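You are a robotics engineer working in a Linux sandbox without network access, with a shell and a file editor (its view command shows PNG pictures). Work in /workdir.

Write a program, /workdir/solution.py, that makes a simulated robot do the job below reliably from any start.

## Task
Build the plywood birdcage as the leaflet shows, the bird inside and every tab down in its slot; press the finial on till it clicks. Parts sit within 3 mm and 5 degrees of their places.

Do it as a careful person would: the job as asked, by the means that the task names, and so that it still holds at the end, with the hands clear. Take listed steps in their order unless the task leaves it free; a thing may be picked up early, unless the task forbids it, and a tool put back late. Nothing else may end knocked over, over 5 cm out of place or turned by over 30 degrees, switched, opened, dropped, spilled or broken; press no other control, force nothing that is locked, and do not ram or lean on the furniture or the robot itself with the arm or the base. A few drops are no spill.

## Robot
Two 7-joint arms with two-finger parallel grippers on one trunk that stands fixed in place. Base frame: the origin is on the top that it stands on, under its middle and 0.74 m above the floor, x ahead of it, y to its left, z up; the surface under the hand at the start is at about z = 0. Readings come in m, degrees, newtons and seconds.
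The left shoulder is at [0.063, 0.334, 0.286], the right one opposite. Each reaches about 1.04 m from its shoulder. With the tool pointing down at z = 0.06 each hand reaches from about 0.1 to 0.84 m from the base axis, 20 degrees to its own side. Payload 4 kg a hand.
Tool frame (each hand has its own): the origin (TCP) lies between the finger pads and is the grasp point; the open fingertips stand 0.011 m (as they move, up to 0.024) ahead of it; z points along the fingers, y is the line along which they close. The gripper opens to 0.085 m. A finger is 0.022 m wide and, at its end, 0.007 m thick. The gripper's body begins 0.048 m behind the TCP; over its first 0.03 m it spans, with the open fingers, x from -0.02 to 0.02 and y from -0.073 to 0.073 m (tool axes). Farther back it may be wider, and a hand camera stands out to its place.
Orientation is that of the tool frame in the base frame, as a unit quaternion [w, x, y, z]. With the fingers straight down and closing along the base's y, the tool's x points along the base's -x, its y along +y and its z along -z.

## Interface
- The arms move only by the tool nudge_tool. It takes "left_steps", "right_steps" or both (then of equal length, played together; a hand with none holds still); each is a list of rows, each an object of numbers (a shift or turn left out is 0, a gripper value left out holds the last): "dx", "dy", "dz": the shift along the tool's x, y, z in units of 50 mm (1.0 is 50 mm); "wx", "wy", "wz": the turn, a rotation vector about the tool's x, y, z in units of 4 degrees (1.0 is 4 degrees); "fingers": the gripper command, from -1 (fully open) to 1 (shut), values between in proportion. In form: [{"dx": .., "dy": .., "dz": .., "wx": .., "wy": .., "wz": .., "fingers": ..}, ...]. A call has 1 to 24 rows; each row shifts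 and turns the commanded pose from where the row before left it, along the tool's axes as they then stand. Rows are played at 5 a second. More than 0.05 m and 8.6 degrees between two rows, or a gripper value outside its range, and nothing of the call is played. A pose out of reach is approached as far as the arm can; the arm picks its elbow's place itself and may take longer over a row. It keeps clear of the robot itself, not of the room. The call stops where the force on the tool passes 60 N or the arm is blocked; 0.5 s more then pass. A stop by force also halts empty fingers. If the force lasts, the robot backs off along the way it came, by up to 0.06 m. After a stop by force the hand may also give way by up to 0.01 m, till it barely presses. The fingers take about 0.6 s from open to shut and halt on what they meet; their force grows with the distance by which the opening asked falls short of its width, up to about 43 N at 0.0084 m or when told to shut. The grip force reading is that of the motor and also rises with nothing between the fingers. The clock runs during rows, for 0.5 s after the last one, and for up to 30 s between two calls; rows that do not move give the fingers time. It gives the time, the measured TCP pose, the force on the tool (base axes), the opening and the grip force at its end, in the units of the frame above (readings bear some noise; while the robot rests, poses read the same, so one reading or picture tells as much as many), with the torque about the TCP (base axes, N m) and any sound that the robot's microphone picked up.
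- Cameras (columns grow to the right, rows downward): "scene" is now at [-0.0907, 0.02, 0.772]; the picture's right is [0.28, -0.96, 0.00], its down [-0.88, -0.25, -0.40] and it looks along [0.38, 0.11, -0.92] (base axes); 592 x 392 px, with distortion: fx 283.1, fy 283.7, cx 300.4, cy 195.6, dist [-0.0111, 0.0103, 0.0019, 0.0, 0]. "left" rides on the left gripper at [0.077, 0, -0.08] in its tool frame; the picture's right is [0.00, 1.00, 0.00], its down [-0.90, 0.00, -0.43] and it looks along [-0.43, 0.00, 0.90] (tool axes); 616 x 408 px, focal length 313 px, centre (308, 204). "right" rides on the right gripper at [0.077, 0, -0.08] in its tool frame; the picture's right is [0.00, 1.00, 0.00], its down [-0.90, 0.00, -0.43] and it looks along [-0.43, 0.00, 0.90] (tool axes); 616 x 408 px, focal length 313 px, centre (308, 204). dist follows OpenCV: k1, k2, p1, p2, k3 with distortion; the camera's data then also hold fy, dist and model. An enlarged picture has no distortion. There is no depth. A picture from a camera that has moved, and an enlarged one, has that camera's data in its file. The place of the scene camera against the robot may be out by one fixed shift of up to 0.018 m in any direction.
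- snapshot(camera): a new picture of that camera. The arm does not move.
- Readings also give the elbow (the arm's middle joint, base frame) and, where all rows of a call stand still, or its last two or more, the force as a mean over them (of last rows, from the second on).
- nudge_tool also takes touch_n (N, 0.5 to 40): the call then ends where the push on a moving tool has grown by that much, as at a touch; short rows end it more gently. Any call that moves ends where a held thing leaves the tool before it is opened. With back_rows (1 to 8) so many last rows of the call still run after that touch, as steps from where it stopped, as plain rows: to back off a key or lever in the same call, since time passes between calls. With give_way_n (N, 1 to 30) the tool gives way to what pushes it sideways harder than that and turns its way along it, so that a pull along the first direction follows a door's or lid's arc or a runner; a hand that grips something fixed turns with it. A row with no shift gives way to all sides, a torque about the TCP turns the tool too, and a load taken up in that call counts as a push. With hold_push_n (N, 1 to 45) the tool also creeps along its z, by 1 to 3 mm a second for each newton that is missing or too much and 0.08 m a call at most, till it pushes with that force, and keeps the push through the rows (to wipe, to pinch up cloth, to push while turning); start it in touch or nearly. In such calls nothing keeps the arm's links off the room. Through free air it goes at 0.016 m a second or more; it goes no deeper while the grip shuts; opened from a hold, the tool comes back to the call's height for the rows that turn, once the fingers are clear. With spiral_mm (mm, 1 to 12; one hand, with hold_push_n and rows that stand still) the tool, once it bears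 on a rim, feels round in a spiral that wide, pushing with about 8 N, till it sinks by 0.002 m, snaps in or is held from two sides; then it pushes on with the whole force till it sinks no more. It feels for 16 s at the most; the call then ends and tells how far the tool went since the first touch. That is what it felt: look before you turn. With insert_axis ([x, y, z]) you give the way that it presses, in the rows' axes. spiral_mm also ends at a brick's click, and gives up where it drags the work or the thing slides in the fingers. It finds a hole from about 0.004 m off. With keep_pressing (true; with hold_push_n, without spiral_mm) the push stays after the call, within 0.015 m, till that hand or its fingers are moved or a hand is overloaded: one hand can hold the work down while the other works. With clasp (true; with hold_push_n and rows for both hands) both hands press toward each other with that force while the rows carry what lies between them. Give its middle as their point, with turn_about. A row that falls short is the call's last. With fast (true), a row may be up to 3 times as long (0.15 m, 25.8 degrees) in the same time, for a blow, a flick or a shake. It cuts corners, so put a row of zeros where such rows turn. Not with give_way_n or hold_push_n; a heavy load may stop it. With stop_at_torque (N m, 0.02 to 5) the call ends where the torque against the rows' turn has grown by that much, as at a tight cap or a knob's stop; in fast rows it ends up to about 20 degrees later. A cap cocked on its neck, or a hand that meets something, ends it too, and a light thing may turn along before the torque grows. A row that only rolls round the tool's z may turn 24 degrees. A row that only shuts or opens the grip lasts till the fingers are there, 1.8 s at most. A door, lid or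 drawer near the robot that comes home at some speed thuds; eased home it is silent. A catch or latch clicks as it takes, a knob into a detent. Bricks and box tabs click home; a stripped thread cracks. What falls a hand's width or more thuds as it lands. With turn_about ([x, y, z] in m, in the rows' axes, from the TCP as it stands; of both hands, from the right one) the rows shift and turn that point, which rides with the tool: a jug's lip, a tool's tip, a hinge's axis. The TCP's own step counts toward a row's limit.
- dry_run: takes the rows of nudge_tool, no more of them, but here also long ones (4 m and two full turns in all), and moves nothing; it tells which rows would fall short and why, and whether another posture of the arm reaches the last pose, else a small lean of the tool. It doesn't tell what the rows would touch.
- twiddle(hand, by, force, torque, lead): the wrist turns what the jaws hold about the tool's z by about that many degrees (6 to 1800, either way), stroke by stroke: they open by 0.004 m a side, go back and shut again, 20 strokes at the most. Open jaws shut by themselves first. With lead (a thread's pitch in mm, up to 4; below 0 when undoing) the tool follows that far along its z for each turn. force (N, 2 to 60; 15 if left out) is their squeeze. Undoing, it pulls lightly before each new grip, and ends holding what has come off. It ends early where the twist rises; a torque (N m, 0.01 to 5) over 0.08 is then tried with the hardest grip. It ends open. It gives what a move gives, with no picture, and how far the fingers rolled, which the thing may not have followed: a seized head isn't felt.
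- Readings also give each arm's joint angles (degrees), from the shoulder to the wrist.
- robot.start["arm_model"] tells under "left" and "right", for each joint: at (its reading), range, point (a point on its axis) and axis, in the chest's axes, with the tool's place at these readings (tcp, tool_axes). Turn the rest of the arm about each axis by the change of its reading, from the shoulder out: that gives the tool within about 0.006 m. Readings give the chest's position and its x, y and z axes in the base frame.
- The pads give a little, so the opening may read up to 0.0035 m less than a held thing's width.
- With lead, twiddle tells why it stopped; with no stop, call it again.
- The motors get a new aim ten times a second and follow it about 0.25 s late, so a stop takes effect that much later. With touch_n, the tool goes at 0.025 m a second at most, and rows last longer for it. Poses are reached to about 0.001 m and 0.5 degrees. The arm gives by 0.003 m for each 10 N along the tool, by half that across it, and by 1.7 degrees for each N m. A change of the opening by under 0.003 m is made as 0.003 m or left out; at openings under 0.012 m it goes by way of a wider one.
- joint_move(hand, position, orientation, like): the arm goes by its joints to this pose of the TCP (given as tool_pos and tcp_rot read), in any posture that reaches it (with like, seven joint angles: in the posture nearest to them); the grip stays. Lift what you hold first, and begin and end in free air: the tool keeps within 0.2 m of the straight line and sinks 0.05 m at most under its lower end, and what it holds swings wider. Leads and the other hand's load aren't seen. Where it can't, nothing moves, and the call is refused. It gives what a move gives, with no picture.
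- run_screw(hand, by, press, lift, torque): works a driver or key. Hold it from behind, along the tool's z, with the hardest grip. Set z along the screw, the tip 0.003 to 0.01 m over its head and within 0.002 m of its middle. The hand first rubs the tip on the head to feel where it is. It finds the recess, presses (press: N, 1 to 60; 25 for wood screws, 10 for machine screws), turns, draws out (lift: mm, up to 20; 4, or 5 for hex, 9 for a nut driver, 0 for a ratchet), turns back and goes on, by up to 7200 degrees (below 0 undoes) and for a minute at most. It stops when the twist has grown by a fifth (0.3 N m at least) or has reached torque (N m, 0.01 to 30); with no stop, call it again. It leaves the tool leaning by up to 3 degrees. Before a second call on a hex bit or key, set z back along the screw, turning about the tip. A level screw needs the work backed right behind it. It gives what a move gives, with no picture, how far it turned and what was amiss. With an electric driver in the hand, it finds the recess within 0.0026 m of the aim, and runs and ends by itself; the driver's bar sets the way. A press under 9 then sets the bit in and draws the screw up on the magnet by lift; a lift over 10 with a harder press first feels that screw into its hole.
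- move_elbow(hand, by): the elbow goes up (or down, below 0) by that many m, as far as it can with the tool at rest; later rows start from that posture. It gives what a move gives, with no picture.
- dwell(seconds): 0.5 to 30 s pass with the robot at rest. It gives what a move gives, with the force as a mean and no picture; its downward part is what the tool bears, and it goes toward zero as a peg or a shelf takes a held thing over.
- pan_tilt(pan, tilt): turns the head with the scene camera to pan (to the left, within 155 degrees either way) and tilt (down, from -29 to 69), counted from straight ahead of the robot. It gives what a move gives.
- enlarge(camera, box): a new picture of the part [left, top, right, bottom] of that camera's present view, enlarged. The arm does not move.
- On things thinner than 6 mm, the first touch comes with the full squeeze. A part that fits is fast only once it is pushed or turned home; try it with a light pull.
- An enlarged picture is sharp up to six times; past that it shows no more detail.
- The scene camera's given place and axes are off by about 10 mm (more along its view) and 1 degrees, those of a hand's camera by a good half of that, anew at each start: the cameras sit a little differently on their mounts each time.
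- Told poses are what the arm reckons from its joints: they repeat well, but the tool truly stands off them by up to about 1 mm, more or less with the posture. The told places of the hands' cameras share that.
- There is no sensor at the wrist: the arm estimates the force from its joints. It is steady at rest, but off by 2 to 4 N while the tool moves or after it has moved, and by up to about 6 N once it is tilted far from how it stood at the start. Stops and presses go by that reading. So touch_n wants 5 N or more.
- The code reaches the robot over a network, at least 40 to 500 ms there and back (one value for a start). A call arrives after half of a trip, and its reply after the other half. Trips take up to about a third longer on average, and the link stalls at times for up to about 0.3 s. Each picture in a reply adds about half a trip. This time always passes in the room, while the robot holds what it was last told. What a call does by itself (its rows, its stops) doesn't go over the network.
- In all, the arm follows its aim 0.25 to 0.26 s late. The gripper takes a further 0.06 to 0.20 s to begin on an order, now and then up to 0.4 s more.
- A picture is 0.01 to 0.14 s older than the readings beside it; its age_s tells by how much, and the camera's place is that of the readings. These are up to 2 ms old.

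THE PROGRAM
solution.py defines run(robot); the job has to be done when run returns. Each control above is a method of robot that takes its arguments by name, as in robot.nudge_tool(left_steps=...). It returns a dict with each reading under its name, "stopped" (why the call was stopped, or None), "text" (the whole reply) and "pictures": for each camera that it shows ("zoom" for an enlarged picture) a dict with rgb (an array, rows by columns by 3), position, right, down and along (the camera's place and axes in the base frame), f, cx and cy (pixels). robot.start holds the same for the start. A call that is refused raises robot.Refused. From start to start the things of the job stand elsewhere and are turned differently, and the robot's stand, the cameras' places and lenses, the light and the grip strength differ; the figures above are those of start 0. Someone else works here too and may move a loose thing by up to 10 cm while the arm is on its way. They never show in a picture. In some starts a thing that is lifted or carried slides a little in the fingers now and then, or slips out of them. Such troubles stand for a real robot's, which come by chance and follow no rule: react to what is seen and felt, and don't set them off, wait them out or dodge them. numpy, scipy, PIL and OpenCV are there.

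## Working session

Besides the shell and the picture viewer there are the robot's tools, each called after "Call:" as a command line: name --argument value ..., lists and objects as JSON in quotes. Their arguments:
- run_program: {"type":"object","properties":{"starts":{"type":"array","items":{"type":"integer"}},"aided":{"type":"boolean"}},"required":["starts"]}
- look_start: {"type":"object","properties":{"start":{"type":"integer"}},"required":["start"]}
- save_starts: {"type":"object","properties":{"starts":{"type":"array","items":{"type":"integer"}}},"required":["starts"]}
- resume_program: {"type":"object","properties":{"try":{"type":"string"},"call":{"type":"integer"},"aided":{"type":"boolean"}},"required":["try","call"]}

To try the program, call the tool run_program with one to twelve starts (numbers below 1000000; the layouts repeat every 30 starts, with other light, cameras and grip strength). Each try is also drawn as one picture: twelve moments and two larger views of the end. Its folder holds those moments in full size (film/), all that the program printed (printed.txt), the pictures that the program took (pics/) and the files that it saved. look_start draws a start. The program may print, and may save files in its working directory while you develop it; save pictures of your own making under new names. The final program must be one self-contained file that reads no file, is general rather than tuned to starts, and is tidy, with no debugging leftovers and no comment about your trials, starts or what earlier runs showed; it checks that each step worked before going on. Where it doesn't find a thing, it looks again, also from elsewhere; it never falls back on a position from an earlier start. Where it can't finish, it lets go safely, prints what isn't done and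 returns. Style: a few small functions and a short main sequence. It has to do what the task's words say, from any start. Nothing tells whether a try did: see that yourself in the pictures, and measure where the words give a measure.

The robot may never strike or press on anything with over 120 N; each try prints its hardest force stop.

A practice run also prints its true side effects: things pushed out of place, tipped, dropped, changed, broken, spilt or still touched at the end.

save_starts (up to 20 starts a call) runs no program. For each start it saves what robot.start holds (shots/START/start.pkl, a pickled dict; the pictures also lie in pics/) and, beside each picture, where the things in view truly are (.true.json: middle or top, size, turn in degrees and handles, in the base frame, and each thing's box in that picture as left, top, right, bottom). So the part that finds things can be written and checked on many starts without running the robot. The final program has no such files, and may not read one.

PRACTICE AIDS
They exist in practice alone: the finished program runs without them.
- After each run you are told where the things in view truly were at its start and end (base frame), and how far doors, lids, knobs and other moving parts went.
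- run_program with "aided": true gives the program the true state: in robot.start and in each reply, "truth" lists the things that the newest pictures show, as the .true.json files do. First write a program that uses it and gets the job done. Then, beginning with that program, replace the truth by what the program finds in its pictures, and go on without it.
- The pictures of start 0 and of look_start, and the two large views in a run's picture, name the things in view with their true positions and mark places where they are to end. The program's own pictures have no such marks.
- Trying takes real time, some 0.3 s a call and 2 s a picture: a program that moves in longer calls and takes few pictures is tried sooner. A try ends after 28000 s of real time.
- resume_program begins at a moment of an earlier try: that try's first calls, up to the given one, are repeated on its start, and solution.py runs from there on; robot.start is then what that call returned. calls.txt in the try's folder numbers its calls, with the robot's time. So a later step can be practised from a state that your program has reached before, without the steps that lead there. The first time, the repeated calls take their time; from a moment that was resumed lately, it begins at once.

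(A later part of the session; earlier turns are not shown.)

Call:
run_program --starts '[1,2,4,5,6,7,8,9,13,16,21,24]' --aided true

```text
start 1: the program ran to its end; ended at 800 s after 379 calls; force stops 0; side effects: none; picture: runs/040_start1/film.png
truly, at the start (base frame, m): cage plinth middle [0.395, 0.028, 0.009], turned 3.0 degrees; cage door middle [0.234, 0.26, 0.06], turned -98.0 degrees; cage side middle [0.294, 0.252, 0.06], turned -98.0 degrees; cage side middle [0.353, 0.244, 0.06], turned -98.0 degrees; cage side middle [0.413, 0.237, 0.06], turned -98.0 degrees; yellow bird middle [0.322, -0.198, 0.04], turned -103.0 degrees; roof frame middle [0.229, -0.203, 0.025], turned -103.0 degrees; slotted arch middle [0.37, -0.236, 0.035], turned -103.0 degrees; spiked arch middle [0.428, -0.249, 0.04], turned -103.0 degrees; yellow finial middle [0.244, -0.086, 0.008], turned 122.0 degrees; parts board middle [0.309, -0.222, 0.011], turned -103.0 degrees; birdcage leaflet middle [0.592, 0.041, 0.133], turned -89.0 degrees; slotted stand middle [0.324, 0.248, 0.009], turned -98.0 degrees; dark arm middle [0.338, -0.368, 0.008], turned 0.0 degrees; masking tape middle [0.623, -0.328, 0.013], turned -90.0 degrees; pale arm middle [0.338, -0.433, 0.008], turned 0.0 degrees
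truly, at the end (base frame, m): cage plinth middle [0.396, 0.027, 0.009], turned 3.0 degrees; cage door middle [0.354, 0.024, 0.06], turned -87.0 degrees; cage side middle [0.398, -0.015, 0.06], turned -177.0 degrees; cage side middle [0.393, 0.069, 0.06], turned 3.0 degrees; cage side middle [0.438, 0.029, 0.06], turned 93.0 degrees; yellow bird middle [0.396, 0.027, 0.044], turned -87.0 degrees; roof frame middle [0.396, 0.026, 0.111], turned -87.0 degrees; slotted arch middle [0.395, 0.026, 0.135], turned 93.0 degrees; spiked arch middle [0.395, 0.026, 0.14], turned -177.0 degrees; yellow finial middle [0.395, 0.026, 0.176], turned -157.0 degrees; winder foot middle [0.318, -0.673, 0.01], turned -90.0 degrees; button tin middle [0.333, 0.6, 0.008], turned -110.0 degrees; ribbon reel middle [0.218, 0.6, 0.008], turned -75.0 degrees; cross foot middle [0.318, -0.498, 0.01], turned 0.0 degrees; pink mailer right inner wall middle [0.244, 0.726, 0.002], turned to 0.0 degrees (shut 90.0, open 0.0); tall peg middle [0.443, -0.853, 0.057], turned -90.0 degrees
truly, parts that move: pink mailer right inner wall turns from 90 (shut) to 0 (open) degrees: 0 at the start, 0 to 0 on the way, 0 at the end
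ALL DONE True

start 2: the program ran to its end; ended at 942 s after 475 calls; force stops 0; side effects: none; picture: runs/040_start2/film.png
truly, at the start (base frame, m): cage plinth middle [0.249, 0.085, 0.009], turned -171.0 degrees; cage door middle [0.248, 0.294, 0.06], turned -98.0 degrees; cage side middle [0.308, 0.285, 0.06], turned -98.0 degrees; cage side middle [0.367, 0.276, 0.06], turned -98.0 degrees; cage side middle [0.426, 0.268, 0.06], turned -98.0 degrees; yellow bird middle [0.298, -0.064, 0.04], turned -88.0 degrees; roof frame middle [0.209, -0.093, 0.025], turned -88.0 degrees; slotted arch middle [0.354, -0.088, 0.035], turned -88.0 degrees; spiked arch middle [0.414, -0.086, 0.04], turned -88.0 degrees; yellow finial middle [0.496, -0.203, 0.008], turned 108.0 degrees; slotted stand middle [0.337, 0.281, 0.009], turned -98.0 degrees; birdcage leaflet middle [0.621, 0.073, 0.133], turned -84.0 degrees; parts board middle [0.291, -0.09, 0.011], turned -88.0 degrees; button tin middle [0.383, 0.65, 0.008], turned -110.0 degrees; dark arm middle [0.388, -0.318, 0.008], turned 0.0 degrees; tape dispenser middle [0.678, 0.58, 0.036], turned -76.0 degrees
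truly, at the end (base frame, m): cage plinth middle [0.249, 0.085, 0.009], turned -170.0 degrees; cage door middle [0.208, 0.078, 0.06], turned 99.0 degrees; cage side middle [0.256, 0.044, 0.06], turned 10.0 degrees; cage side middle [0.243, 0.126, 0.06], turned 10.0 degrees; cage side middle [0.291, 0.092, 0.06], turned -80.0 degrees; yellow bird middle [0.249, 0.086, 0.044], turned -80.0 degrees; roof frame middle [0.25, 0.085, 0.111], turned -80.0 degrees; slotted arch middle [0.25, 0.085, 0.135], turned -80.0 degrees; spiked arch middle [0.25, 0.085, 0.14], turned 10.0 degrees; yellow finial middle [0.25, 0.085, 0.176], turned -161.0 degrees; winder foot middle [0.368, -0.623, 0.01], turned -90.0 degrees; ribbon reel middle [0.268, 0.65, 0.008], turned -75.0 degrees; button tin middle [0.383, 0.65, 0.008], turned -110.0 degrees; red peg middle [0.433, -0.803, 0.031], turned -90.0 degrees; tall peg middle [0.493, -0.803, 0.057], turned -90.0 degrees; cross foot middle [0.368, -0.448, 0.01], turned 0.0 degrees
truly, parts that move: pink mailer right front ear turns from 90 (shut) to 0 (open) degrees: -0 at the start, -0 to -0 on the way, -0 at the end; pink mailer right lid wing turns from 90 (shut) to 0 (open) degrees: 0 at the start, 0 to 0 on the way, 0 at the end
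Setback: a part slipped out of the right hand.
Setback: the bird is not in its place.
ALL DONE True

start 4: the program ran to its end; ended at 1604 s after 745 calls; force stops 0; side effects: none; picture: runs/040_start4/film.png
truly, at the start (base frame, m): cage plinth middle [0.356, 0.06, 0.009], turned 131.0 degrees; cage door middle [0.281, 0.242, 0.06], turned -65.0 degrees; cage side middle [0.335, 0.267, 0.06], turned -65.0 degrees; cage side middle [0.39, 0.293, 0.06], turned -65.0 degrees; cage side middle [0.444, 0.318, 0.06], turned -65.0 degrees; yellow bird middle [0.365, -0.12, 0.04], turned -84.0 degrees; roof frame middle [0.278, -0.156, 0.025], turned -84.0 degrees; slotted arch middle [0.423, -0.14, 0.035], turned -84.0 degrees; spiked arch middle [0.482, -0.134, 0.04], turned -84.0 degrees; yellow finial middle [0.473, 0.001, 0.008], turned 49.0 degrees; birdcage leaflet middle [0.644, 0.065, 0.133], turned -92.0 degrees; parts board middle [0.36, -0.147, 0.011], turned -84.0 degrees; slotted stand middle [0.362, 0.28, 0.009], turned -65.0 degrees; dark arm middle [0.388, -0.318, 0.008], turned 0.0 degrees; masking tape middle [0.673, -0.278, 0.013], turned -90.0 degrees; pale arm middle [0.388, -0.383, 0.008], turned 0.0 degrees
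truly, at the end (base frame, m): cage plinth middle [0.353, 0.061, 0.009], turned 131.0 degrees; cage door middle [0.321, 0.033, 0.06], turned -49.0 degrees; cage side middle [0.381, 0.029, 0.06], turned 41.0 degrees; cage side middle [0.325, 0.093, 0.06], turned 41.0 degrees; cage side middle [0.385, 0.089, 0.06], turned -49.0 degrees; yellow bird middle [0.352, 0.062, 0.044], turned -48.0 degrees; roof frame middle [0.352, 0.064, 0.118], turned 131.0 degrees; slotted arch middle [0.352, 0.064, 0.142], turned 131.0 degrees; spiked arch middle [0.352, 0.064, 0.147], turned -139.0 degrees; yellow finial middle [0.309, 0.064, 0.032], turned 154.0 degrees; ribbon reel middle [0.268, 0.65, 0.008], turned -75.0 degrees; slotted stand middle [0.362, 0.28, 0.009], turned -65.0 degrees; birdcage leaflet middle [0.644, 0.065, 0.133], turned -92.0 degrees; button tin middle [0.383, 0.65, 0.008], turned -110.0 degrees; parts board middle [0.358, -0.156, 0.011], turned -81.0 degrees; pink mailer right lid wing middle [0.449, 0.854, 0.002], turned to 0.0 degrees (shut 90.0, open 0.0)
truly, parts that move: pink mailer right front ear turns from 90 (shut) to 0 (open) degrees: -0 at the start, -0 to -0 on the way, -0 at the end; pink mailer right lid wing turns from 90 (shut) to 0 (open) degrees: 0 at the start, 0 to 0 on the way, 0 at the end
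Setback: the plinth is not where it was.
Setback: the plinth is not where it was.
Setback: the plinth is not where it was.
Setback: the plinth is not where it was.
Setback: the plinth is not where it was.
Setback: the plinth is not where it was.
Setback: the plinth is not where it was.
Setback: the plinth is not where it was.
Setback: the plinth is not where it was.
Setback: the plinth is not where it was.
Setback: the plinth is not where it was.
OVER TIME finial

start 5: the program ran to its end; ended at 869 s after 237 calls; force stops 1, the hardest at 60 N; side effects: none; picture: runs/040_start5/film.png
truly, at the start (base frame, m): cage plinth middle [0.304, 0.067, 0.009], turned -48.0 degrees; cage door middle [0.175, 0.228, 0.06], turned -77.0 degrees; cage side middle [0.233, 0.242, 0.06], turned -77.0 degrees; cage side middle [0.292, 0.255, 0.06], turned -77.0 degrees; cage side middle [0.35, 0.269, 0.06], turned -77.0 degrees; yellow bird middle [0.248, -0.113, 0.04], turned -77.0 degrees; roof frame middle [0.166, -0.158, 0.025], turned -77.0 degrees; slotted arch middle [0.308, -0.126, 0.035], turned -77.0 degrees; spiked arch middle [0.366, -0.112, 0.04], turned -77.0 degrees; yellow finial middle [0.156, 0.004, 0.008], turned 49.0 degrees; birdcage leaflet middle [0.553, 0.067, 0.133], turned -99.0 degrees; parts board middle [0.247, -0.14, 0.011], turned -77.0 degrees; slotted stand middle [0.263, 0.248, 0.009], turned -77.0 degrees; dark arm middle [0.338, -0.368, 0.008], turned 0.0 degrees; masking tape middle [0.623, -0.328, 0.013], turned -90.0 degrees; tape dispenser middle [0.628, 0.53, 0.036], turned -76.0 degrees
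truly, at the end (base frame, m): cage plinth middle [0.304, 0.067, 0.009], turned -48.0 degrees; cage door middle [0.175, 0.231, 0.06], turned -76.0 degrees; cage side middle [0.233, 0.246, 0.06], turned -76.0 degrees; cage side middle [0.291, 0.26, 0.06], turned -76.0 degrees; cage side middle [0.349, 0.275, 0.06], turned -76.0 degrees; yellow bird middle [0.256, 0.179, 0.015], turned 156.0 degrees; roof frame middle [0.166, -0.158, 0.025], turned -77.0 degrees; slotted arch middle [0.308, -0.126, 0.035], turned -77.0 degrees; spiked arch middle [0.366, -0.112, 0.04], turned -77.0 degrees; yellow finial middle [0.156, 0.004, 0.008], turned 49.0 degrees; winder foot middle [0.318, -0.673, 0.01], turned -90.0 degrees; button tin middle [0.333, 0.6, 0.008], turned -110.0 degrees; ribbon reel middle [0.218, 0.6, 0.008], turned -75.0 degrees; cross foot middle [0.318, -0.498, 0.01], turned 0.0 degrees; pink mailer right inner wall middle [0.244, 0.726, 0.002], turned to 0.0 degrees (shut 90.0, open 0.0); tall peg middle [0.443, -0.853, 0.057], turned -90.0 degrees
truly, parts that move: pink mailer right outer wall turns from 90 (shut) to 0 (open) degrees: -0 at the start, -0 to -0 on the way, -0 at the end; pink mailer right front ear turns from 90 (shut) to 0 (open) degrees: -0 at the start, -0 to -0 on the way, -0 at the end; pink mailer right inner wall turns from 90 (shut) to 0 (open) degrees: 0 at the start, 0 to 0 on the way, 0 at the end
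Setback: a part slipped out of the left hand.
Setback: the bird is not in its place.
Setback: the bird was missed.
Setback: the bird was missed.
Setback: the bird was missed.
Setback: the bird was missed.
Setback: a part slipped out of the left hand.
Setback: no hand can take the bird.
Setback: no hand can take the bird.
Setback: no hand can take the bird.
Setback: no hand can take the bird.
Setback: no hand can take the bird.
Setback: no hand can take the bird.
Setback: no hand can take the bird.
Setback: no hand can take the bird.
FAILED bird too many setbacks

start 6: the program ran to its end; ended at 799 s after 408 calls; force stops 0; side effects: none; picture: runs/040_start6/film.png
truly, at the start (base frame, m): cage plinth middle [0.32, 0.083, 0.009], turned -18.0 degrees; cage door middle [0.164, 0.282, 0.06], turned -95.0 degrees; cage side middle [0.224, 0.277, 0.06], turned -95.0 degrees; cage side middle [0.283, 0.272, 0.06], turned -95.0 degrees; cage side middle [0.343, 0.267, 0.06], turned -95.0 degrees; yellow bird middle [0.391, -0.135, 0.04], turned -94.0 degrees; roof frame middle [0.299, -0.155, 0.025], turned -94.0 degrees; slotted arch middle [0.444, -0.165, 0.035], turned -94.0 degrees; spiked arch middle [0.504, -0.169, 0.04], turned -94.0 degrees; yellow finial middle [0.435, 0.122, 0.008], turned 76.0 degrees; birdcage leaflet middle [0.619, 0.168, 0.133], turned -97.0 degrees; slotted stand middle [0.254, 0.275, 0.009], turned -95.0 degrees; parts board middle [0.381, -0.161, 0.011], turned -94.0 degrees; dark arm middle [0.388, -0.318, 0.008], turned 0.0 degrees; pale arm middle [0.388, -0.383, 0.008], turned 0.0 degrees; tape dispenser middle [0.678, 0.58, 0.036], turned -76.0 degrees
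truly, at the end (base frame, m): cage plinth middle [0.321, 0.083, 0.009], turned -17.0 degrees; cage door middle [0.281, 0.096, 0.06], turned -107.0 degrees; cage side middle [0.308, 0.043, 0.06], turned -17.0 degrees; cage side middle [0.333, 0.123, 0.06], turned -17.0 degrees; cage side middle [0.361, 0.07, 0.06], turned 73.0 degrees; yellow bird middle [0.321, 0.084, 0.044], turned -107.0 degrees; roof frame middle [0.321, 0.084, 0.111], turned -107.0 degrees; slotted arch middle [0.321, 0.083, 0.135], turned -107.0 degrees; spiked arch middle [0.321, 0.083, 0.14], turned -17.0 degrees; yellow finial middle [0.321, 0.083, 0.176], turned -151.0 degrees; winder foot middle [0.368, -0.623, 0.01], turned -90.0 degrees; ribbon reel middle [0.268, 0.65, 0.008], turned -75.0 degrees; button tin middle [0.383, 0.65, 0.008], turned -110.0 degrees; cross foot middle [0.368, -0.448, 0.01], turned 0.0 degrees; peg board middle [0.381, -0.858, 0.013], turned -90.0 degrees; skein winder leaflet middle [0.647, -0.623, 0.133], turned -90.0 degrees
truly, parts that move: pink mailer right inner wall turns from 90 (shut) to 0 (open) degrees: 0 at the start, 0 to 0 on the way, 0 at the end; pink mailer right wall top turns from 90 (shut) to 0 (open) degrees: -0 at the start, -0 to -0 on the way, -0 at the end; pink mailer right outer wall turns from 90 (shut) to 0 (open) degrees: -0 at the start, -0 to -0 on the way, -0 at the end
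ALL DONE True

start 7: the program ran to its end; ended at 875 s after 435 calls; force stops 0; side effects: none; picture: runs/040_start7/film.png
truly, at the start (base frame, m): cage plinth middle [0.369, 0.125, 0.009], turned 70.0 degrees; cage door middle [0.215, 0.277, 0.06], turned -85.0 degrees; cage side middle [0.275, 0.281, 0.06], turned -85.0 degrees; cage side middle [0.335, 0.286, 0.06], turned -85.0 degrees; cage side middle [0.395, 0.291, 0.06], turned -85.0 degrees; yellow bird middle [0.338, -0.113, 0.04], turned -111.0 degrees; roof frame middle [0.244, -0.105, 0.025], turned -111.0 degrees; slotted arch middle [0.38, -0.156, 0.035], turned -111.0 degrees; spiked arch middle [0.436, -0.177, 0.04], turned -111.0 degrees; yellow finial middle [0.221, 0.055, 0.008], turned 162.0 degrees; slotted stand middle [0.305, 0.284, 0.009], turned -85.0 degrees; parts board middle [0.321, -0.134, 0.011], turned -111.0 degrees; birdcage leaflet middle [0.627, 0.096, 0.133], turned -92.0 degrees; dark arm middle [0.388, -0.318, 0.008], turned 0.0 degrees; masking tape middle [0.673, -0.278, 0.013], turned -90.0 degrees; pale arm middle [0.388, -0.383, 0.008], turned 0.0 degrees
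truly, at the end (base frame, m): cage plinth middle [0.369, 0.125, 0.009], turned 70.0 degrees; cage door middle [0.329, 0.14, 0.06], turned -110.0 degrees; cage side middle [0.354, 0.086, 0.06], turned -20.0 degrees; cage side middle [0.383, 0.165, 0.06], turned -20.0 degrees; cage side middle [0.408, 0.111, 0.06], turned -110.0 degrees; yellow bird middle [0.369, 0.126, 0.044], turned -109.0 degrees; roof frame middle [0.368, 0.125, 0.111], turned -110.0 degrees; slotted arch middle [0.368, 0.125, 0.135], turned -110.0 degrees; spiked arch middle [0.368, 0.125, 0.14], turned 160.0 degrees; yellow finial middle [0.368, 0.125, 0.176], turned 176.0 degrees; ribbon reel middle [0.268, 0.65, 0.008], turned -75.0 degrees; winder foot middle [0.368, -0.623, 0.01], turned -90.0 degrees; button tin middle [0.383, 0.65, 0.008], turned -110.0 degrees; cross foot middle [0.368, -0.448, 0.01], turned 0.0 degrees; peg board middle [0.381, -0.858, 0.013], turned -90.0 degrees; skein winder leaflet middle [0.647, -0.623, 0.133], turned -90.0 degrees
truly, parts that move: pink mailer right front ear turns from 90 (shut) to 0 (open) degrees: -0 at the start, -0 to -0 on the way, -0 at the end; pink mailer right lid wing turns from 90 (shut) to 0 (open) degrees: 0 at the start, 0 to 0 on the way, 0 at the end
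ALL DONE True

start 8: the program ran to its end; ended at 1619 s after 596 calls; force stops 0; side effects: none; picture: runs/040_start8/film.png
truly, at the start (base frame, m): cage plinth middle [0.308, 0.079, 0.009], turned 82.0 degrees; cage door middle [0.147, 0.239, 0.06], turned -93.0 degrees; cage side middle [0.207, 0.236, 0.06], turned -93.0 degrees; cage side middle [0.267, 0.233, 0.06], turned -93.0 degrees; cage side middle [0.327, 0.23, 0.06], turned -93.0 degrees; yellow bird middle [0.239, -0.107, 0.04], turned -66.0 degrees; roof frame middle [0.167, -0.167, 0.025], turned -66.0 degrees; slotted arch middle [0.3, -0.109, 0.035], turned -66.0 degrees; spiked arch middle [0.355, -0.085, 0.04], turned -66.0 degrees; yellow finial middle [0.527, -0.227, 0.008], turned 61.0 degrees; birdcage leaflet middle [0.521, 0.022, 0.133], turned -89.0 degrees; slotted stand middle [0.237, 0.235, 0.009], turned -93.0 degrees; parts board middle [0.243, -0.134, 0.011], turned -66.0 degrees
truly, at the end (base frame, m): cage plinth middle [0.308, 0.08, 0.009], turned 81.0 degrees; cage door middle [0.267, 0.086, 0.06], turned -99.0 degrees; cage side middle [0.302, 0.039, 0.06], turned -9.0 degrees; cage side middle [0.315, 0.121, 0.06], turned -9.0 degrees; cage side middle [0.35, 0.073, 0.06], turned -99.0 degrees; yellow bird middle [0.308, 0.081, 0.044], turned -99.0 degrees; roof frame middle [0.309, 0.08, 0.111], turned -99.0 degrees; slotted arch middle [0.309, 0.08, 0.135], turned -99.0 degrees; spiked arch middle [0.335, -0.088, 0.039], turned -65.0 degrees; yellow finial middle [0.527, -0.227, 0.008], turned 61.0 degrees; winder foot middle [0.318, -0.673, 0.01], turned -90.0 degrees; button tin middle [0.333, 0.6, 0.008], turned -110.0 degrees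; ribbon reel middle [0.218, 0.6, 0.008], turned -75.0 degrees; cross foot middle [0.318, -0.498, 0.01], turned 0.0 degrees; pink mailer right inner wall middle [0.244, 0.726, 0.002], turned to 0.0 degrees (shut 90.0, open 0.0); pink mailer right back ear middle [0.32, 0.793, 0.002], turned to 0.0 degrees (shut 90.0, open 0.0)
truly, parts that move: pink mailer right inner wall turns from 90 (shut) to 0 (open) degrees: 0 at the start, 0 to 0 on the way, 0 at the end; pink mailer right wall top turns from 90 (shut) to 0 (open) degrees: -0 at the start, -0 to -0 on the way, -0 at the end; pink mailer right outer wall turns from 90 (shut) to 0 (open) degrees: -0 at the start, -0 to -0 on the way, -0 at the end; pink mailer right back ear turns from 90 (shut) to 0 (open) degrees: 0 at the start, 0 to 0 on the way, 0 at the end
Setback: the side does not go in.
Setback: a part slipped out of the left hand.
Setback: the slotted arch is not in its place.
Setback: no hand can take the slotted arch.
Setback: no hand can take the slotted arch.
Setback: the spiked arch is not in its place.
Setback: the right hand was stopped (stopped in row 5 (right hand): the force on the tool changed by as much as was asked; the commanded pose now lies on the row's line, as far along as the tool got).
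Setback: the right hand was stopped (stopped in row 6 (right hand): the force on the tool changed by as much as was asked; the commanded pose now lies on the row's line, as far along as the tool got).
Setback: no hand can take the spiked arch.
Setback: the spiked arch is not in its place.
Setback: the spiked arch is not where it was.
Setback: the spiked arch is not where it was.
Setback: the spiked arch is not in its place.
OVER TIME spiked arch

start 9: the program crashed; ended at 1166 s after 503 calls; force stops 0; side effects: cage finial is still touched; picture: runs/040_start9/film.png
truly, at the start (base frame, m): cage plinth middle [0.237, 0.022, 0.009], turned 40.0 degrees; cage door middle [0.196, 0.278, 0.06], turned -115.0 degrees; cage side middle [0.251, 0.253, 0.06], turned -115.0 degrees; cage side middle [0.305, 0.227, 0.06], turned -115.0 degrees; cage side middle [0.359, 0.202, 0.06], turned -115.0 degrees; yellow bird middle [0.254, -0.156, 0.04], turned -84.0 degrees; roof frame middle [0.167, -0.192, 0.025], turned -84.0 degrees; slotted arch middle [0.311, -0.175, 0.035], turned -84.0 degrees; spiked arch middle [0.371, -0.169, 0.04], turned -84.0 degrees; yellow finial middle [0.443, -0.287, 0.008], turned -158.0 degrees; birdcage leaflet middle [0.541, -0.02, 0.133], turned -95.0 degrees; parts board middle [0.249, -0.182, 0.011], turned -84.0 degrees; slotted stand middle [0.278, 0.24, 0.009], turned -115.0 degrees; dark arm middle [0.338, -0.368, 0.008], turned 0.0 degrees; masking tape middle [0.623, -0.328, 0.013], turned -90.0 degrees; tape dispenser middle [0.628, 0.53, 0.036], turned -76.0 degrees
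truly, at the end (base frame, m): cage plinth middle [0.236, 0.023, 0.009], turned 40.0 degrees; cage door middle [0.203, -0.004, 0.06], turned 130.0 degrees; cage side middle [0.263, -0.009, 0.06], turned -140.0 degrees; cage side middle [0.209, 0.055, 0.06], turned -140.0 degrees; cage side middle [0.269, 0.05, 0.06], turned -50.0 degrees; yellow bird middle [0.235, 0.024, 0.044], turned -50.0 degrees; roof frame middle [0.233, 0.021, 0.118], turned -57.0 degrees; slotted arch middle [0.233, 0.02, 0.142], turned -56.0 degrees; spiked arch middle [0.411, 0.124, 0.031], turned -150.0 degrees; yellow finial middle [0.411, 0.124, 0.068], turned -140.0 degrees; slotted stand middle [0.282, 0.238, 0.009], turned -115.0 degrees; birdcage leaflet middle [0.541, -0.02, 0.133], turned -95.0 degrees; button tin middle [0.333, 0.6, 0.008], turned -110.0 degrees; ribbon reel middle [0.218, 0.6, 0.008], turned -75.0 degrees; pink mailer right inner wall middle [0.244, 0.726, 0.002], turned to 0.0 degrees (shut 90.0, open 0.0); parts board middle [0.249, -0.182, 0.011], turned -84.0 degrees
truly, parts that move: pink mailer right outer wall turns from 90 (shut) to 0 (open) degrees: -0 at the start, -0 to -0 on the way, -0 at the end; pink mailer right front ear turns from 90 (shut) to 0 (open) degrees: -0 at the start, -0 to -0 on the way, -0 at the end; pink mailer back wall turns from 90 (shut) to 0 (open) degrees: -0 at the start, -0 to -0 on the way, -0 at the end; pink mailer right inner wall turns from 90 (shut) to 0 (open) degrees: 0 at the start, 0 to 0 on the way, 0 at the end
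Setback: the plinth is not where it was.
Setback: the plinth is not where it was.
Setback: the plinth is not where it was.
Setback: the plinth is not where it was.
Setback: the plinth is not where it was.
Setback: the plinth is not where it was.
Setback: the plinth is not where it was.
Setback: the plinth is not where it was.
Setback: the plinth is not where it was.
Setback: the plinth is not where it was.
Setback: the plinth is not where it was.
Setback: the plinth is not where it was.
Setback: the plinth is not where it was.
Setback: the plinth is not where it was.
Setback: the plinth is not where it was.
FAILED finial too many setbacks
Traceback (most recent call last):
  File "solution.py", line 1630, in run
    withdraw(cell)
    ~~~~~~~~^^^^^^
  File "solution.py", line 1568, in g
    try: r = f(*a, **k)
             ~^^^^^^^^^
  File "solution.py", line 1439, in withdraw
    set_down(cell, cell.move, cell.move.origin)
    ~~~~~~~~^^^^^^^^^^^^^^^^^^^^^^^^^^^^^^^^^^^
  File "solution.py", line 1568, in g
    try: r = f(*a, **k)
             ~^^^^^^^^^
  File "solution.py", line 1231, in set_down
    hand.go(shift(z=0.025) @ goal, step=0.02, touch_n=10)
    ~~~~~~~^^^^^^^^^^^^^^^^^^^^^^^^^^^^^^^^^^^^^^^^^^^^^^
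  File "solution.py", line 540, in go
    raise Trouble(f"the {self.side} hand was stopped ({stopped})")
<run_path>.Trouble: the right hand was stopped (stopped in row 11 (right hand): the force on the tool changed by as much as was asked; the commanded pose now lies on the row's line, as far along as the tool got)

start 13: the program ran to its end; ended at 1208 s after 479 calls; force stops 0; side effects: none; picture: runs/040_start13/film.png
truly, at the start (base frame, m): cage plinth middle [0.299, 0.201, 0.009], turned 100.0 degrees; cage door middle [0.193, 0.354, 0.06], turned -89.0 degrees; cage side middle [0.253, 0.355, 0.06], turned -89.0 degrees; cage side middle [0.313, 0.356, 0.06], turned -89.0 degrees; cage side middle [0.373, 0.358, 0.06], turned -89.0 degrees; yellow bird middle [0.335, 0.026, 0.04], turned -86.0 degrees; roof frame middle [0.247, -0.006, 0.025], turned -86.0 degrees; slotted arch middle [0.391, 0.004, 0.035], turned -86.0 degrees; spiked arch middle [0.451, 0.008, 0.04], turned -86.0 degrees; yellow finial middle [0.36, -0.187, 0.008], turned 38.0 degrees; parts board middle [0.329, 0.0, 0.011], turned -86.0 degrees; birdcage leaflet middle [0.591, 0.134, 0.133], turned -90.0 degrees; button tin middle [0.333, 0.7, 0.008], turned -110.0 degrees; slotted stand middle [0.283, 0.356, 0.009], turned -89.0 degrees; tape dispenser middle [0.628, 0.63, 0.036], turned -76.0 degrees; dark arm middle [0.338, -0.268, 0.008], turned 0.0 degrees
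truly, at the end (base frame, m): cage plinth middle [0.297, 0.196, 0.009], turned 99.0 degrees; cage door middle [0.256, 0.189, 0.06], turned 99.0 degrees; cage side middle [0.338, 0.117, 0.013], turned -80.0 degrees; cage side middle [0.312, 0.357, 0.06], turned -89.0 degrees; cage side middle [0.372, 0.359, 0.06], turned -89.0 degrees; yellow bird middle [0.297, 0.197, 0.044], turned -80.0 degrees; roof frame middle [0.247, -0.006, 0.025], turned -86.0 degrees; slotted arch middle [0.391, 0.004, 0.035], turned -86.0 degrees; spiked arch middle [0.451, 0.008, 0.04], turned -86.0 degrees; yellow finial middle [0.36, -0.187, 0.008], turned 38.0 degrees; tall peg middle [0.443, -0.753, 0.057], turned -90.0 degrees; red peg middle [0.383, -0.753, 0.031], turned -90.0 degrees; winder foot middle [0.318, -0.573, 0.01], turned -90.0 degrees; button tin middle [0.333, 0.7, 0.008], turned -110.0 degrees; ribbon reel middle [0.218, 0.7, 0.008], turned -75.0 degrees; peg board middle [0.331, -0.808, 0.013], turned -90.0 degrees
truly, parts that move: pink mailer right inner wall turns from 90 (shut) to 0 (open) degrees: 0 at the start, 0 to 0 on the way, 0 at the end; pink mailer right wall top turns from 90 (shut) to 0 (open) degrees: -0 at the start, -0 to -0 on the way, -0 at the end; pink mailer right back ear turns from 90 (shut) to 0 (open) degrees: 0 at the start, 0 to 0 on the way, 0 at the end; pink mailer right outer wall turns from 90 (shut) to 0 (open) degrees: -0 at the start, -0 to -0 on the way, -0 at the end
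Setback: the side does not go in.
Setback: the side met nothing beside its seat.
Setback: the side met nothing beside its seat.
Setback: the side met nothing beside its seat.
Setback: the side met nothing beside its seat.
Setback: the side was missed.
Setback: the side was missed.
Setback: the side is not in its place.
Setback: no hand can take the side.
Setback: the side was missed.
Setback: no hand can take the side.
Setback: no hand can take the side.
Setback: no hand can take the side.
Setback: the left hand was stopped (stopped in row 5 (left hand): the force on the tool changed by as much as was asked; the commanded pose now lies on the row's line, as far along as the tool got).
Setback: the left hand was stopped (stopped in row 5 (left hand): the force on the tool changed by as much as was asked; the commanded pose now lies on the row's line, as far along as the tool got).
FAILED side too many setbacks

start 16: the program ran to its end; ended at 1601 s after 853 calls; force stops 0; side effects: cage arch top is still touched; picture: runs/040_start16/film.png
truly, at the start (base frame, m): cage plinth middle [0.351, 0.02, 0.009], turned 79.0 degrees; cage door middle [0.321, 0.204, 0.06], turned -68.0 degrees; cage side middle [0.376, 0.227, 0.06], turned -68.0 degrees; cage side middle [0.432, 0.25, 0.06], turned -68.0 degrees; cage side middle [0.487, 0.273, 0.06], turned -68.0 degrees; yellow bird middle [0.331, -0.147, 0.04], turned -76.0 degrees; roof frame middle [0.25, -0.194, 0.025], turned -76.0 degrees; slotted arch middle [0.391, -0.158, 0.035], turned -76.0 degrees; spiked arch middle [0.449, -0.143, 0.04], turned -76.0 degrees; yellow finial middle [0.462, -0.012, 0.008], turned 96.0 degrees; dark arm middle [0.388, -0.318, 0.008], turned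 0.0 degrees; masking tape middle [0.673, -0.278, 0.013], turned -90.0 degrees; parts board middle [0.33, -0.174, 0.011], turned -76.0 degrees; pale arm middle [0.388, -0.383, 0.008], turned 0.0 degrees; slotted stand middle [0.404, 0.239, 0.009], turned -68.0 degrees; birdcage leaflet middle [0.644, 0.11, 0.133], turned -90.0 degrees
truly, at the end (base frame, m): cage plinth middle [0.35, 0.019, 0.009], turned 79.0 degrees; cage door middle [0.309, 0.026, 0.06], turned -101.0 degrees; cage side middle [0.342, -0.022, 0.06], turned -11.0 degrees; cage side middle [0.358, 0.06, 0.06], turned 169.0 degrees; cage side middle [0.392, 0.011, 0.06], turned -101.0 degrees; yellow bird middle [0.35, 0.02, 0.044], turned -101.0 degrees; roof frame middle [0.35, 0.018, 0.111], turned -101.0 degrees; slotted arch middle [0.355, 0.017, 0.135], turned -101.0 degrees; spiked arch middle [0.354, 0.018, 0.172], turned -10.0 degrees; yellow finial middle [0.462, -0.012, 0.008], turned 96.0 degrees; parts board middle [0.33, -0.174, 0.011], turned -76.0 degrees; slotted stand middle [0.402, 0.238, 0.009], turned -68.0 degrees; winder foot middle [0.368, -0.623, 0.01], turned -90.0 degrees; birdcage leaflet middle [0.644, 0.11, 0.133], turned -90.0 degrees; red peg middle [0.433, -0.803, 0.031], turned -90.0 degrees; tall peg middle [0.493, -0.803, 0.057], turned -90.0 degrees
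truly, parts that move: pink mailer right lid wing turns from 90 (shut) to 0 (open) degrees: 0 at the start, 0 to 0 on the way, 0 at the end; pink mailer right inner wall turns from 90 (shut) to 0 (open) degrees: 0 at the start, 0 to 0 on the way, 0 at the end; pink mailer right outer wall turns from 90 (shut) to 0 (open) degrees: -0 at the start, -0 to -0 on the way, -0 at the end
Setback: a part slipped out of the right hand.
Setback: a part slipped out of the right hand.
Setback: the side does not go in.
Setback: the side does not go in.
Setback: the side met nothing beside its seat.
Setback: the side does not go in.
Setback: the side is not in its place.
OVER TIME spiked arch

start 21: the program ran to its end; ended at 914 s after 376 calls; force stops 0; side effects: none; picture: runs/040_start21/film.png
truly, at the start (base frame, m): cage plinth middle [0.308, -0.003, 0.009], turned -95.0 degrees; cage door middle [0.144, 0.232, 0.06], turned -108.0 degrees; cage side middle [0.202, 0.214, 0.06], turned -108.0 degrees; cage side middle [0.259, 0.196, 0.06], turned -108.0 degrees; cage side middle [0.316, 0.177, 0.06], turned -108.0 degrees; yellow bird middle [0.336, -0.152, 0.04], turned -83.0 degrees; roof frame middle [0.249, -0.188, 0.025], turned -83.0 degrees; slotted arch middle [0.393, -0.171, 0.035], turned -83.0 degrees; spiked arch middle [0.453, -0.164, 0.04], turned -83.0 degrees; yellow finial middle [0.338, -0.295, 0.008], turned 165.0 degrees; masking tape middle [0.623, -0.328, 0.013], turned -90.0 degrees; parts board middle [0.331, -0.179, 0.011], turned -83.0 degrees; dark arm middle [0.338, -0.368, 0.008], turned 0.0 degrees; birdcage leaflet middle [0.597, 0.017, 0.133], turned -90.0 degrees; pale arm middle [0.338, -0.433, 0.008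], turned 0.0 degrees; slotted stand middle [0.23, 0.205, 0.009], turned -108.0 degrees
truly, at the end (base frame, m): cage plinth middle [0.307, -0.005, 0.009], turned -95.0 degrees; cage door middle [0.266, -0.001, 0.06], turned -95.0 degrees; cage side middle [0.304, -0.046, 0.06], turned 175.0 degrees; cage side middle [0.312, 0.037, 0.06], turned 175.0 degrees; cage side middle [0.35, -0.009, 0.06], turned -95.0 degrees; yellow bird middle [0.308, -0.004, 0.044], turned -95.0 degrees; roof frame middle [0.308, -0.005, 0.111], turned -95.0 degrees; slotted arch middle [0.308, -0.004, 0.135], turned -95.0 degrees; spiked arch middle [0.308, -0.005, 0.14], turned -5.0 degrees; yellow finial middle [0.308, -0.005, 0.176], turned -164.0 degrees; winder foot middle [0.318, -0.673, 0.01], turned -90.0 degrees; button tin middle [0.333, 0.6, 0.008], turned -110.0 degrees; ribbon reel middle [0.218, 0.6, 0.008], turned -75.0 degrees; cross foot middle [0.318, -0.498, 0.01], turned 0.0 degrees; tall peg middle [0.443, -0.853, 0.057], turned -90.0 degrees; skein winder leaflet middle [0.597, -0.673, 0.133], turned -90.0 degrees
truly, parts that move: pink mailer right outer wall turns from 90 (shut) to 0 (open) degrees: -0 at the start, -0 to -0 on the way, -0 at the end; pink mailer right front ear turns from 90 (shut) to 0 (open) degrees: -0 at the start, -0 to -0 on the way, -0 at the end; pink mailer back wall turns from 90 (shut) to 0 (open) degrees: -0 at the start, -0 to -0 on the way, -0 at the end; pink mailer right inner wall turns from 90 (shut) to 0 (open) degrees: 0 at the start, 0 to 0 on the way, 0 at the end
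ALL DONE True

start 24: the program ran to its end; ended at 1329 s after 593 calls; force stops 0; side effects: none; picture: runs/040_start24/film.png
truly, at the start (base frame, m): cage plinth middle [0.356, 0.004, 0.009], turned 22.0 degrees; cage door middle [0.228, 0.182, 0.06], turned -94.0 degrees; cage side middle [0.288, 0.178, 0.06], turned -94.0 degrees; cage side middle [0.348, 0.174, 0.06], turned -94.0 degrees; cage side middle [0.408, 0.17, 0.06], turned -94.0 degrees; yellow bird middle [0.348, -0.163, 0.04], turned -84.0 degrees; roof frame middle [0.262, -0.199, 0.025], turned -84.0 degrees; slotted arch middle [0.406, -0.183, 0.035], turned -84.0 degrees; spiked arch middle [0.465, -0.176, 0.04], turned -84.0 degrees; yellow finial middle [0.357, -0.109, 0.008], turned -117.0 degrees; birdcage leaflet middle [0.596, 0.143, 0.133], turned -91.0 degrees; parts board middle [0.344, -0.19, 0.011], turned -84.0 degrees; slotted stand middle [0.318, 0.176, 0.009], turned -94.0 degrees; dark arm middle [0.388, -0.368, 0.008], turned 0.0 degrees; pale arm middle [0.388, -0.433, 0.008], turned 0.0 degrees; masking tape middle [0.673, -0.328, 0.013], turned -90.0 degrees
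truly, at the end (base frame, m): cage plinth middle [0.356, 0.003, 0.009], turned 22.0 degrees; cage door middle [0.316, -0.013, 0.06], turned -68.0 degrees; cage side middle [0.372, -0.037, 0.06], turned -157.0 degrees; cage side middle [0.34, 0.042, 0.06], turned -158.0 degrees; cage side middle [0.394, 0.018, 0.06], turned -68.0 degrees; yellow bird middle [0.355, 0.004, 0.044], turned -67.0 degrees; roof frame middle [0.355, 0.003, 0.114], turned -68.0 degrees; slotted arch middle [0.354, 0.005, 0.139], turned -68.0 degrees; spiked arch middle [0.354, 0.005, 0.143], turned -158.0 degrees; yellow finial middle [0.169, 0.159, 0.014], turned -162.0 degrees; winder foot middle [0.368, -0.673, 0.01], turned -90.0 degrees; ribbon reel middle [0.268, 0.6, 0.008], turned -75.0 degrees; button tin middle [0.383, 0.6, 0.008], turned -110.0 degrees; pink mailer right inner wall middle [0.294, 0.726, 0.002], turned to 0.0 degrees (shut 90.0, open 0.0); cross foot middle [0.368, -0.498, 0.01], turned 0.0 degrees; pink mailer right wall top middle [0.294, 0.755, 0.002], turned to -0.0 degrees (shut 90.0, open 0.0)
truly, parts that move: pink mailer right inner wall turns from 90 (shut) to 0 (open) degrees: 0 at the start, 0 to 0 on the way, 0 at the end; pink mailer right wall top turns from 90 (shut) to 0 (open) degrees: -0 at the start, -0 to -0 on the way, -0 at the end
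Setback: the fingers did not get down to the finial.
Setback: the fingers did not get down to the finial.
Setback: the fingers did not get down to the finial.
Setback: the finial is not where it was.
Setback: the plinth is not where it was.
Setback: the plinth is not where it was.
Setback: the plinth is not where it was.
Setback: the plinth is not where it was.
Setback: the plinth is not where it was.
Setback: a part slipped out of the left hand.
Setback: the plinth is not where it was.
Setback: the plinth is not where it was.
Setback: the plinth is not where it was.
Setback: the plinth is not where it was.
Setback: the plinth is not where it was.
FAILED finial too many setbacks
```

```bash
cd /workdir; for s in 4 9; do d=runs/040_start$s; echo == $s; grep -E "SAVED|TROUBLE|let_go|sits_right|heard" $d/log.txt | awk '$1>225' | head -24 | sed -e 's/  */ /g' | cut -c1-150; done
```

```text
== 4
258 534 let_go TRUE roof frame-est [0.02 0.30 -0.57] yaw 131.0 tilt 0 calls 2
260 535 sits_right TrueTRUE roof frame-est [1.34 0.50 -0.26] yaw 131.0 tilt 0 calls 2
260 535 SAVED job 6 at call 260
287 589 let_go TRUE slotted arch-est [0.66 0.63 -0.89] yaw 131.0 tilt 0 calls 2
289 591 sits_right TrueTRUE slotted arch-est [1.36 0.94 -1.12] yaw 131.0 tilt 0 calls 2
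289 591 SAVED job 7 at call 289
313 639 let_go TRUE spiked arch-est [0.90 0.56 -0.16] yaw -139.0 tilt 0 calls 2
315 640 sits_right TrueTRUE spiked arch-est [0.46 0.44 -0.30] yaw -139.0 tilt 0 calls 2
315 640 SAVED job 8 at call 315
339 711 let_go TRUE finial-est [0.42 -0.54 -0.20] yaw -67.0 tilt 102 calls 2
368 798 let_go TRUE finial-est [-0.00 0.00 -3.90] yaw -166.0 tilt 0 calls 3
396 858 let_go TRUE finial-est [-41.46 4.93 -145.28] yaw 154.0 tilt 0 calls 2
411 880 sits_right FalseTRUE finial-est [-39.72 1.88 -144.08] yaw 154.0 tilt 0 calls 2
417 888 TROUBLE the plinth is not where it was
440 934 sits_right FalseTRUE finial-est [-38.36 2.10 -144.05] yaw 154.0 tilt 0 calls 2
448 954 TROUBLE the plinth is not where it was
469 998 sits_right FalseTRUE finial-est [-38.22 2.58 -144.49] yaw 154.0 tilt 0 calls 2
475 1005 TROUBLE the plinth is not where it was
496 1046 sits_right FalseTRUE finial-est [-38.12 1.59 -144.10] yaw 154.0 tilt 0 calls 2
504 1065 TROUBLE the plinth is not where it was
527 1111 sits_right FalseTRUE finial-est [-42.86 5.63 -144.13] yaw 154.0 tilt 0 calls 2
534 1124 TROUBLE the plinth is not where it was
559 1179 sits_right FalseTRUE finial-est [-49.98 -1.15 -144.18] yaw 154.0 tilt 0 calls 2
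565 1187 TROUBLE the plinth is not where it was
== 9
244 490 let_go TRUE roof frame-est [-1.13 0.29 -0.92] yaw -51.0 tilt 0 calls 2
246 492 sits_right TrueTRUE roof frame-est [-0.58 -0.19 0.05] yaw -51.0 tilt 0 calls 2
246 492 SAVED job 6 at call 246
271 543 let_go TRUE slotted arch-est [-0.55 1.07 -0.64] yaw -51.0 tilt 0 calls 2
273 544 sits_right TrueTRUE slotted arch-est [-0.96 0.56 -0.69] yaw -51.0 tilt 0 calls 2
273 544 SAVED job 7 at call 273
308 604 let_go TRUE spiked arch-est [-0.67 -0.79 -0.22] yaw -140.0 tilt 0 calls 2
310 606 sits_right TrueTRUE spiked arch-est [-0.47 -0.06 -0.15] yaw -140.0 tilt 0 calls 2
310 606 SAVED job 8 at call 310
334 683 let_go TRUE finial-est [-0.00 1.16 -0.20] yaw 142.0 tilt 102 calls 2
357 751 let_go TRUE finial-est [-0.00 1.00 -3.90] yaw -136.0 tilt 0 calls 2
389 814 TROUBLE the plinth is not where it was
403 847 ! nudge_tool heard: snap [[1.3, 1.4, 1.0]] []
406 849 TROUBLE the plinth is not where it was
414 871 TROUBLE the plinth is not where it was
421 895 TROUBLE the plinth is not where it was
428 919 TROUBLE the plinth is not where it was
435 941 TROUBLE the plinth is not where it was
443 966 TROUBLE the plinth is not where it was
451 990 TROUBLE the plinth is not where it was
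458 1013 TROUBLE the plinth is not where it was
465 1036 TROUBLE the plinth is not where it was
472 1060 TROUBLE the plinth is not where it was
480 1086 TROUBLE the plinth is not where it was
```

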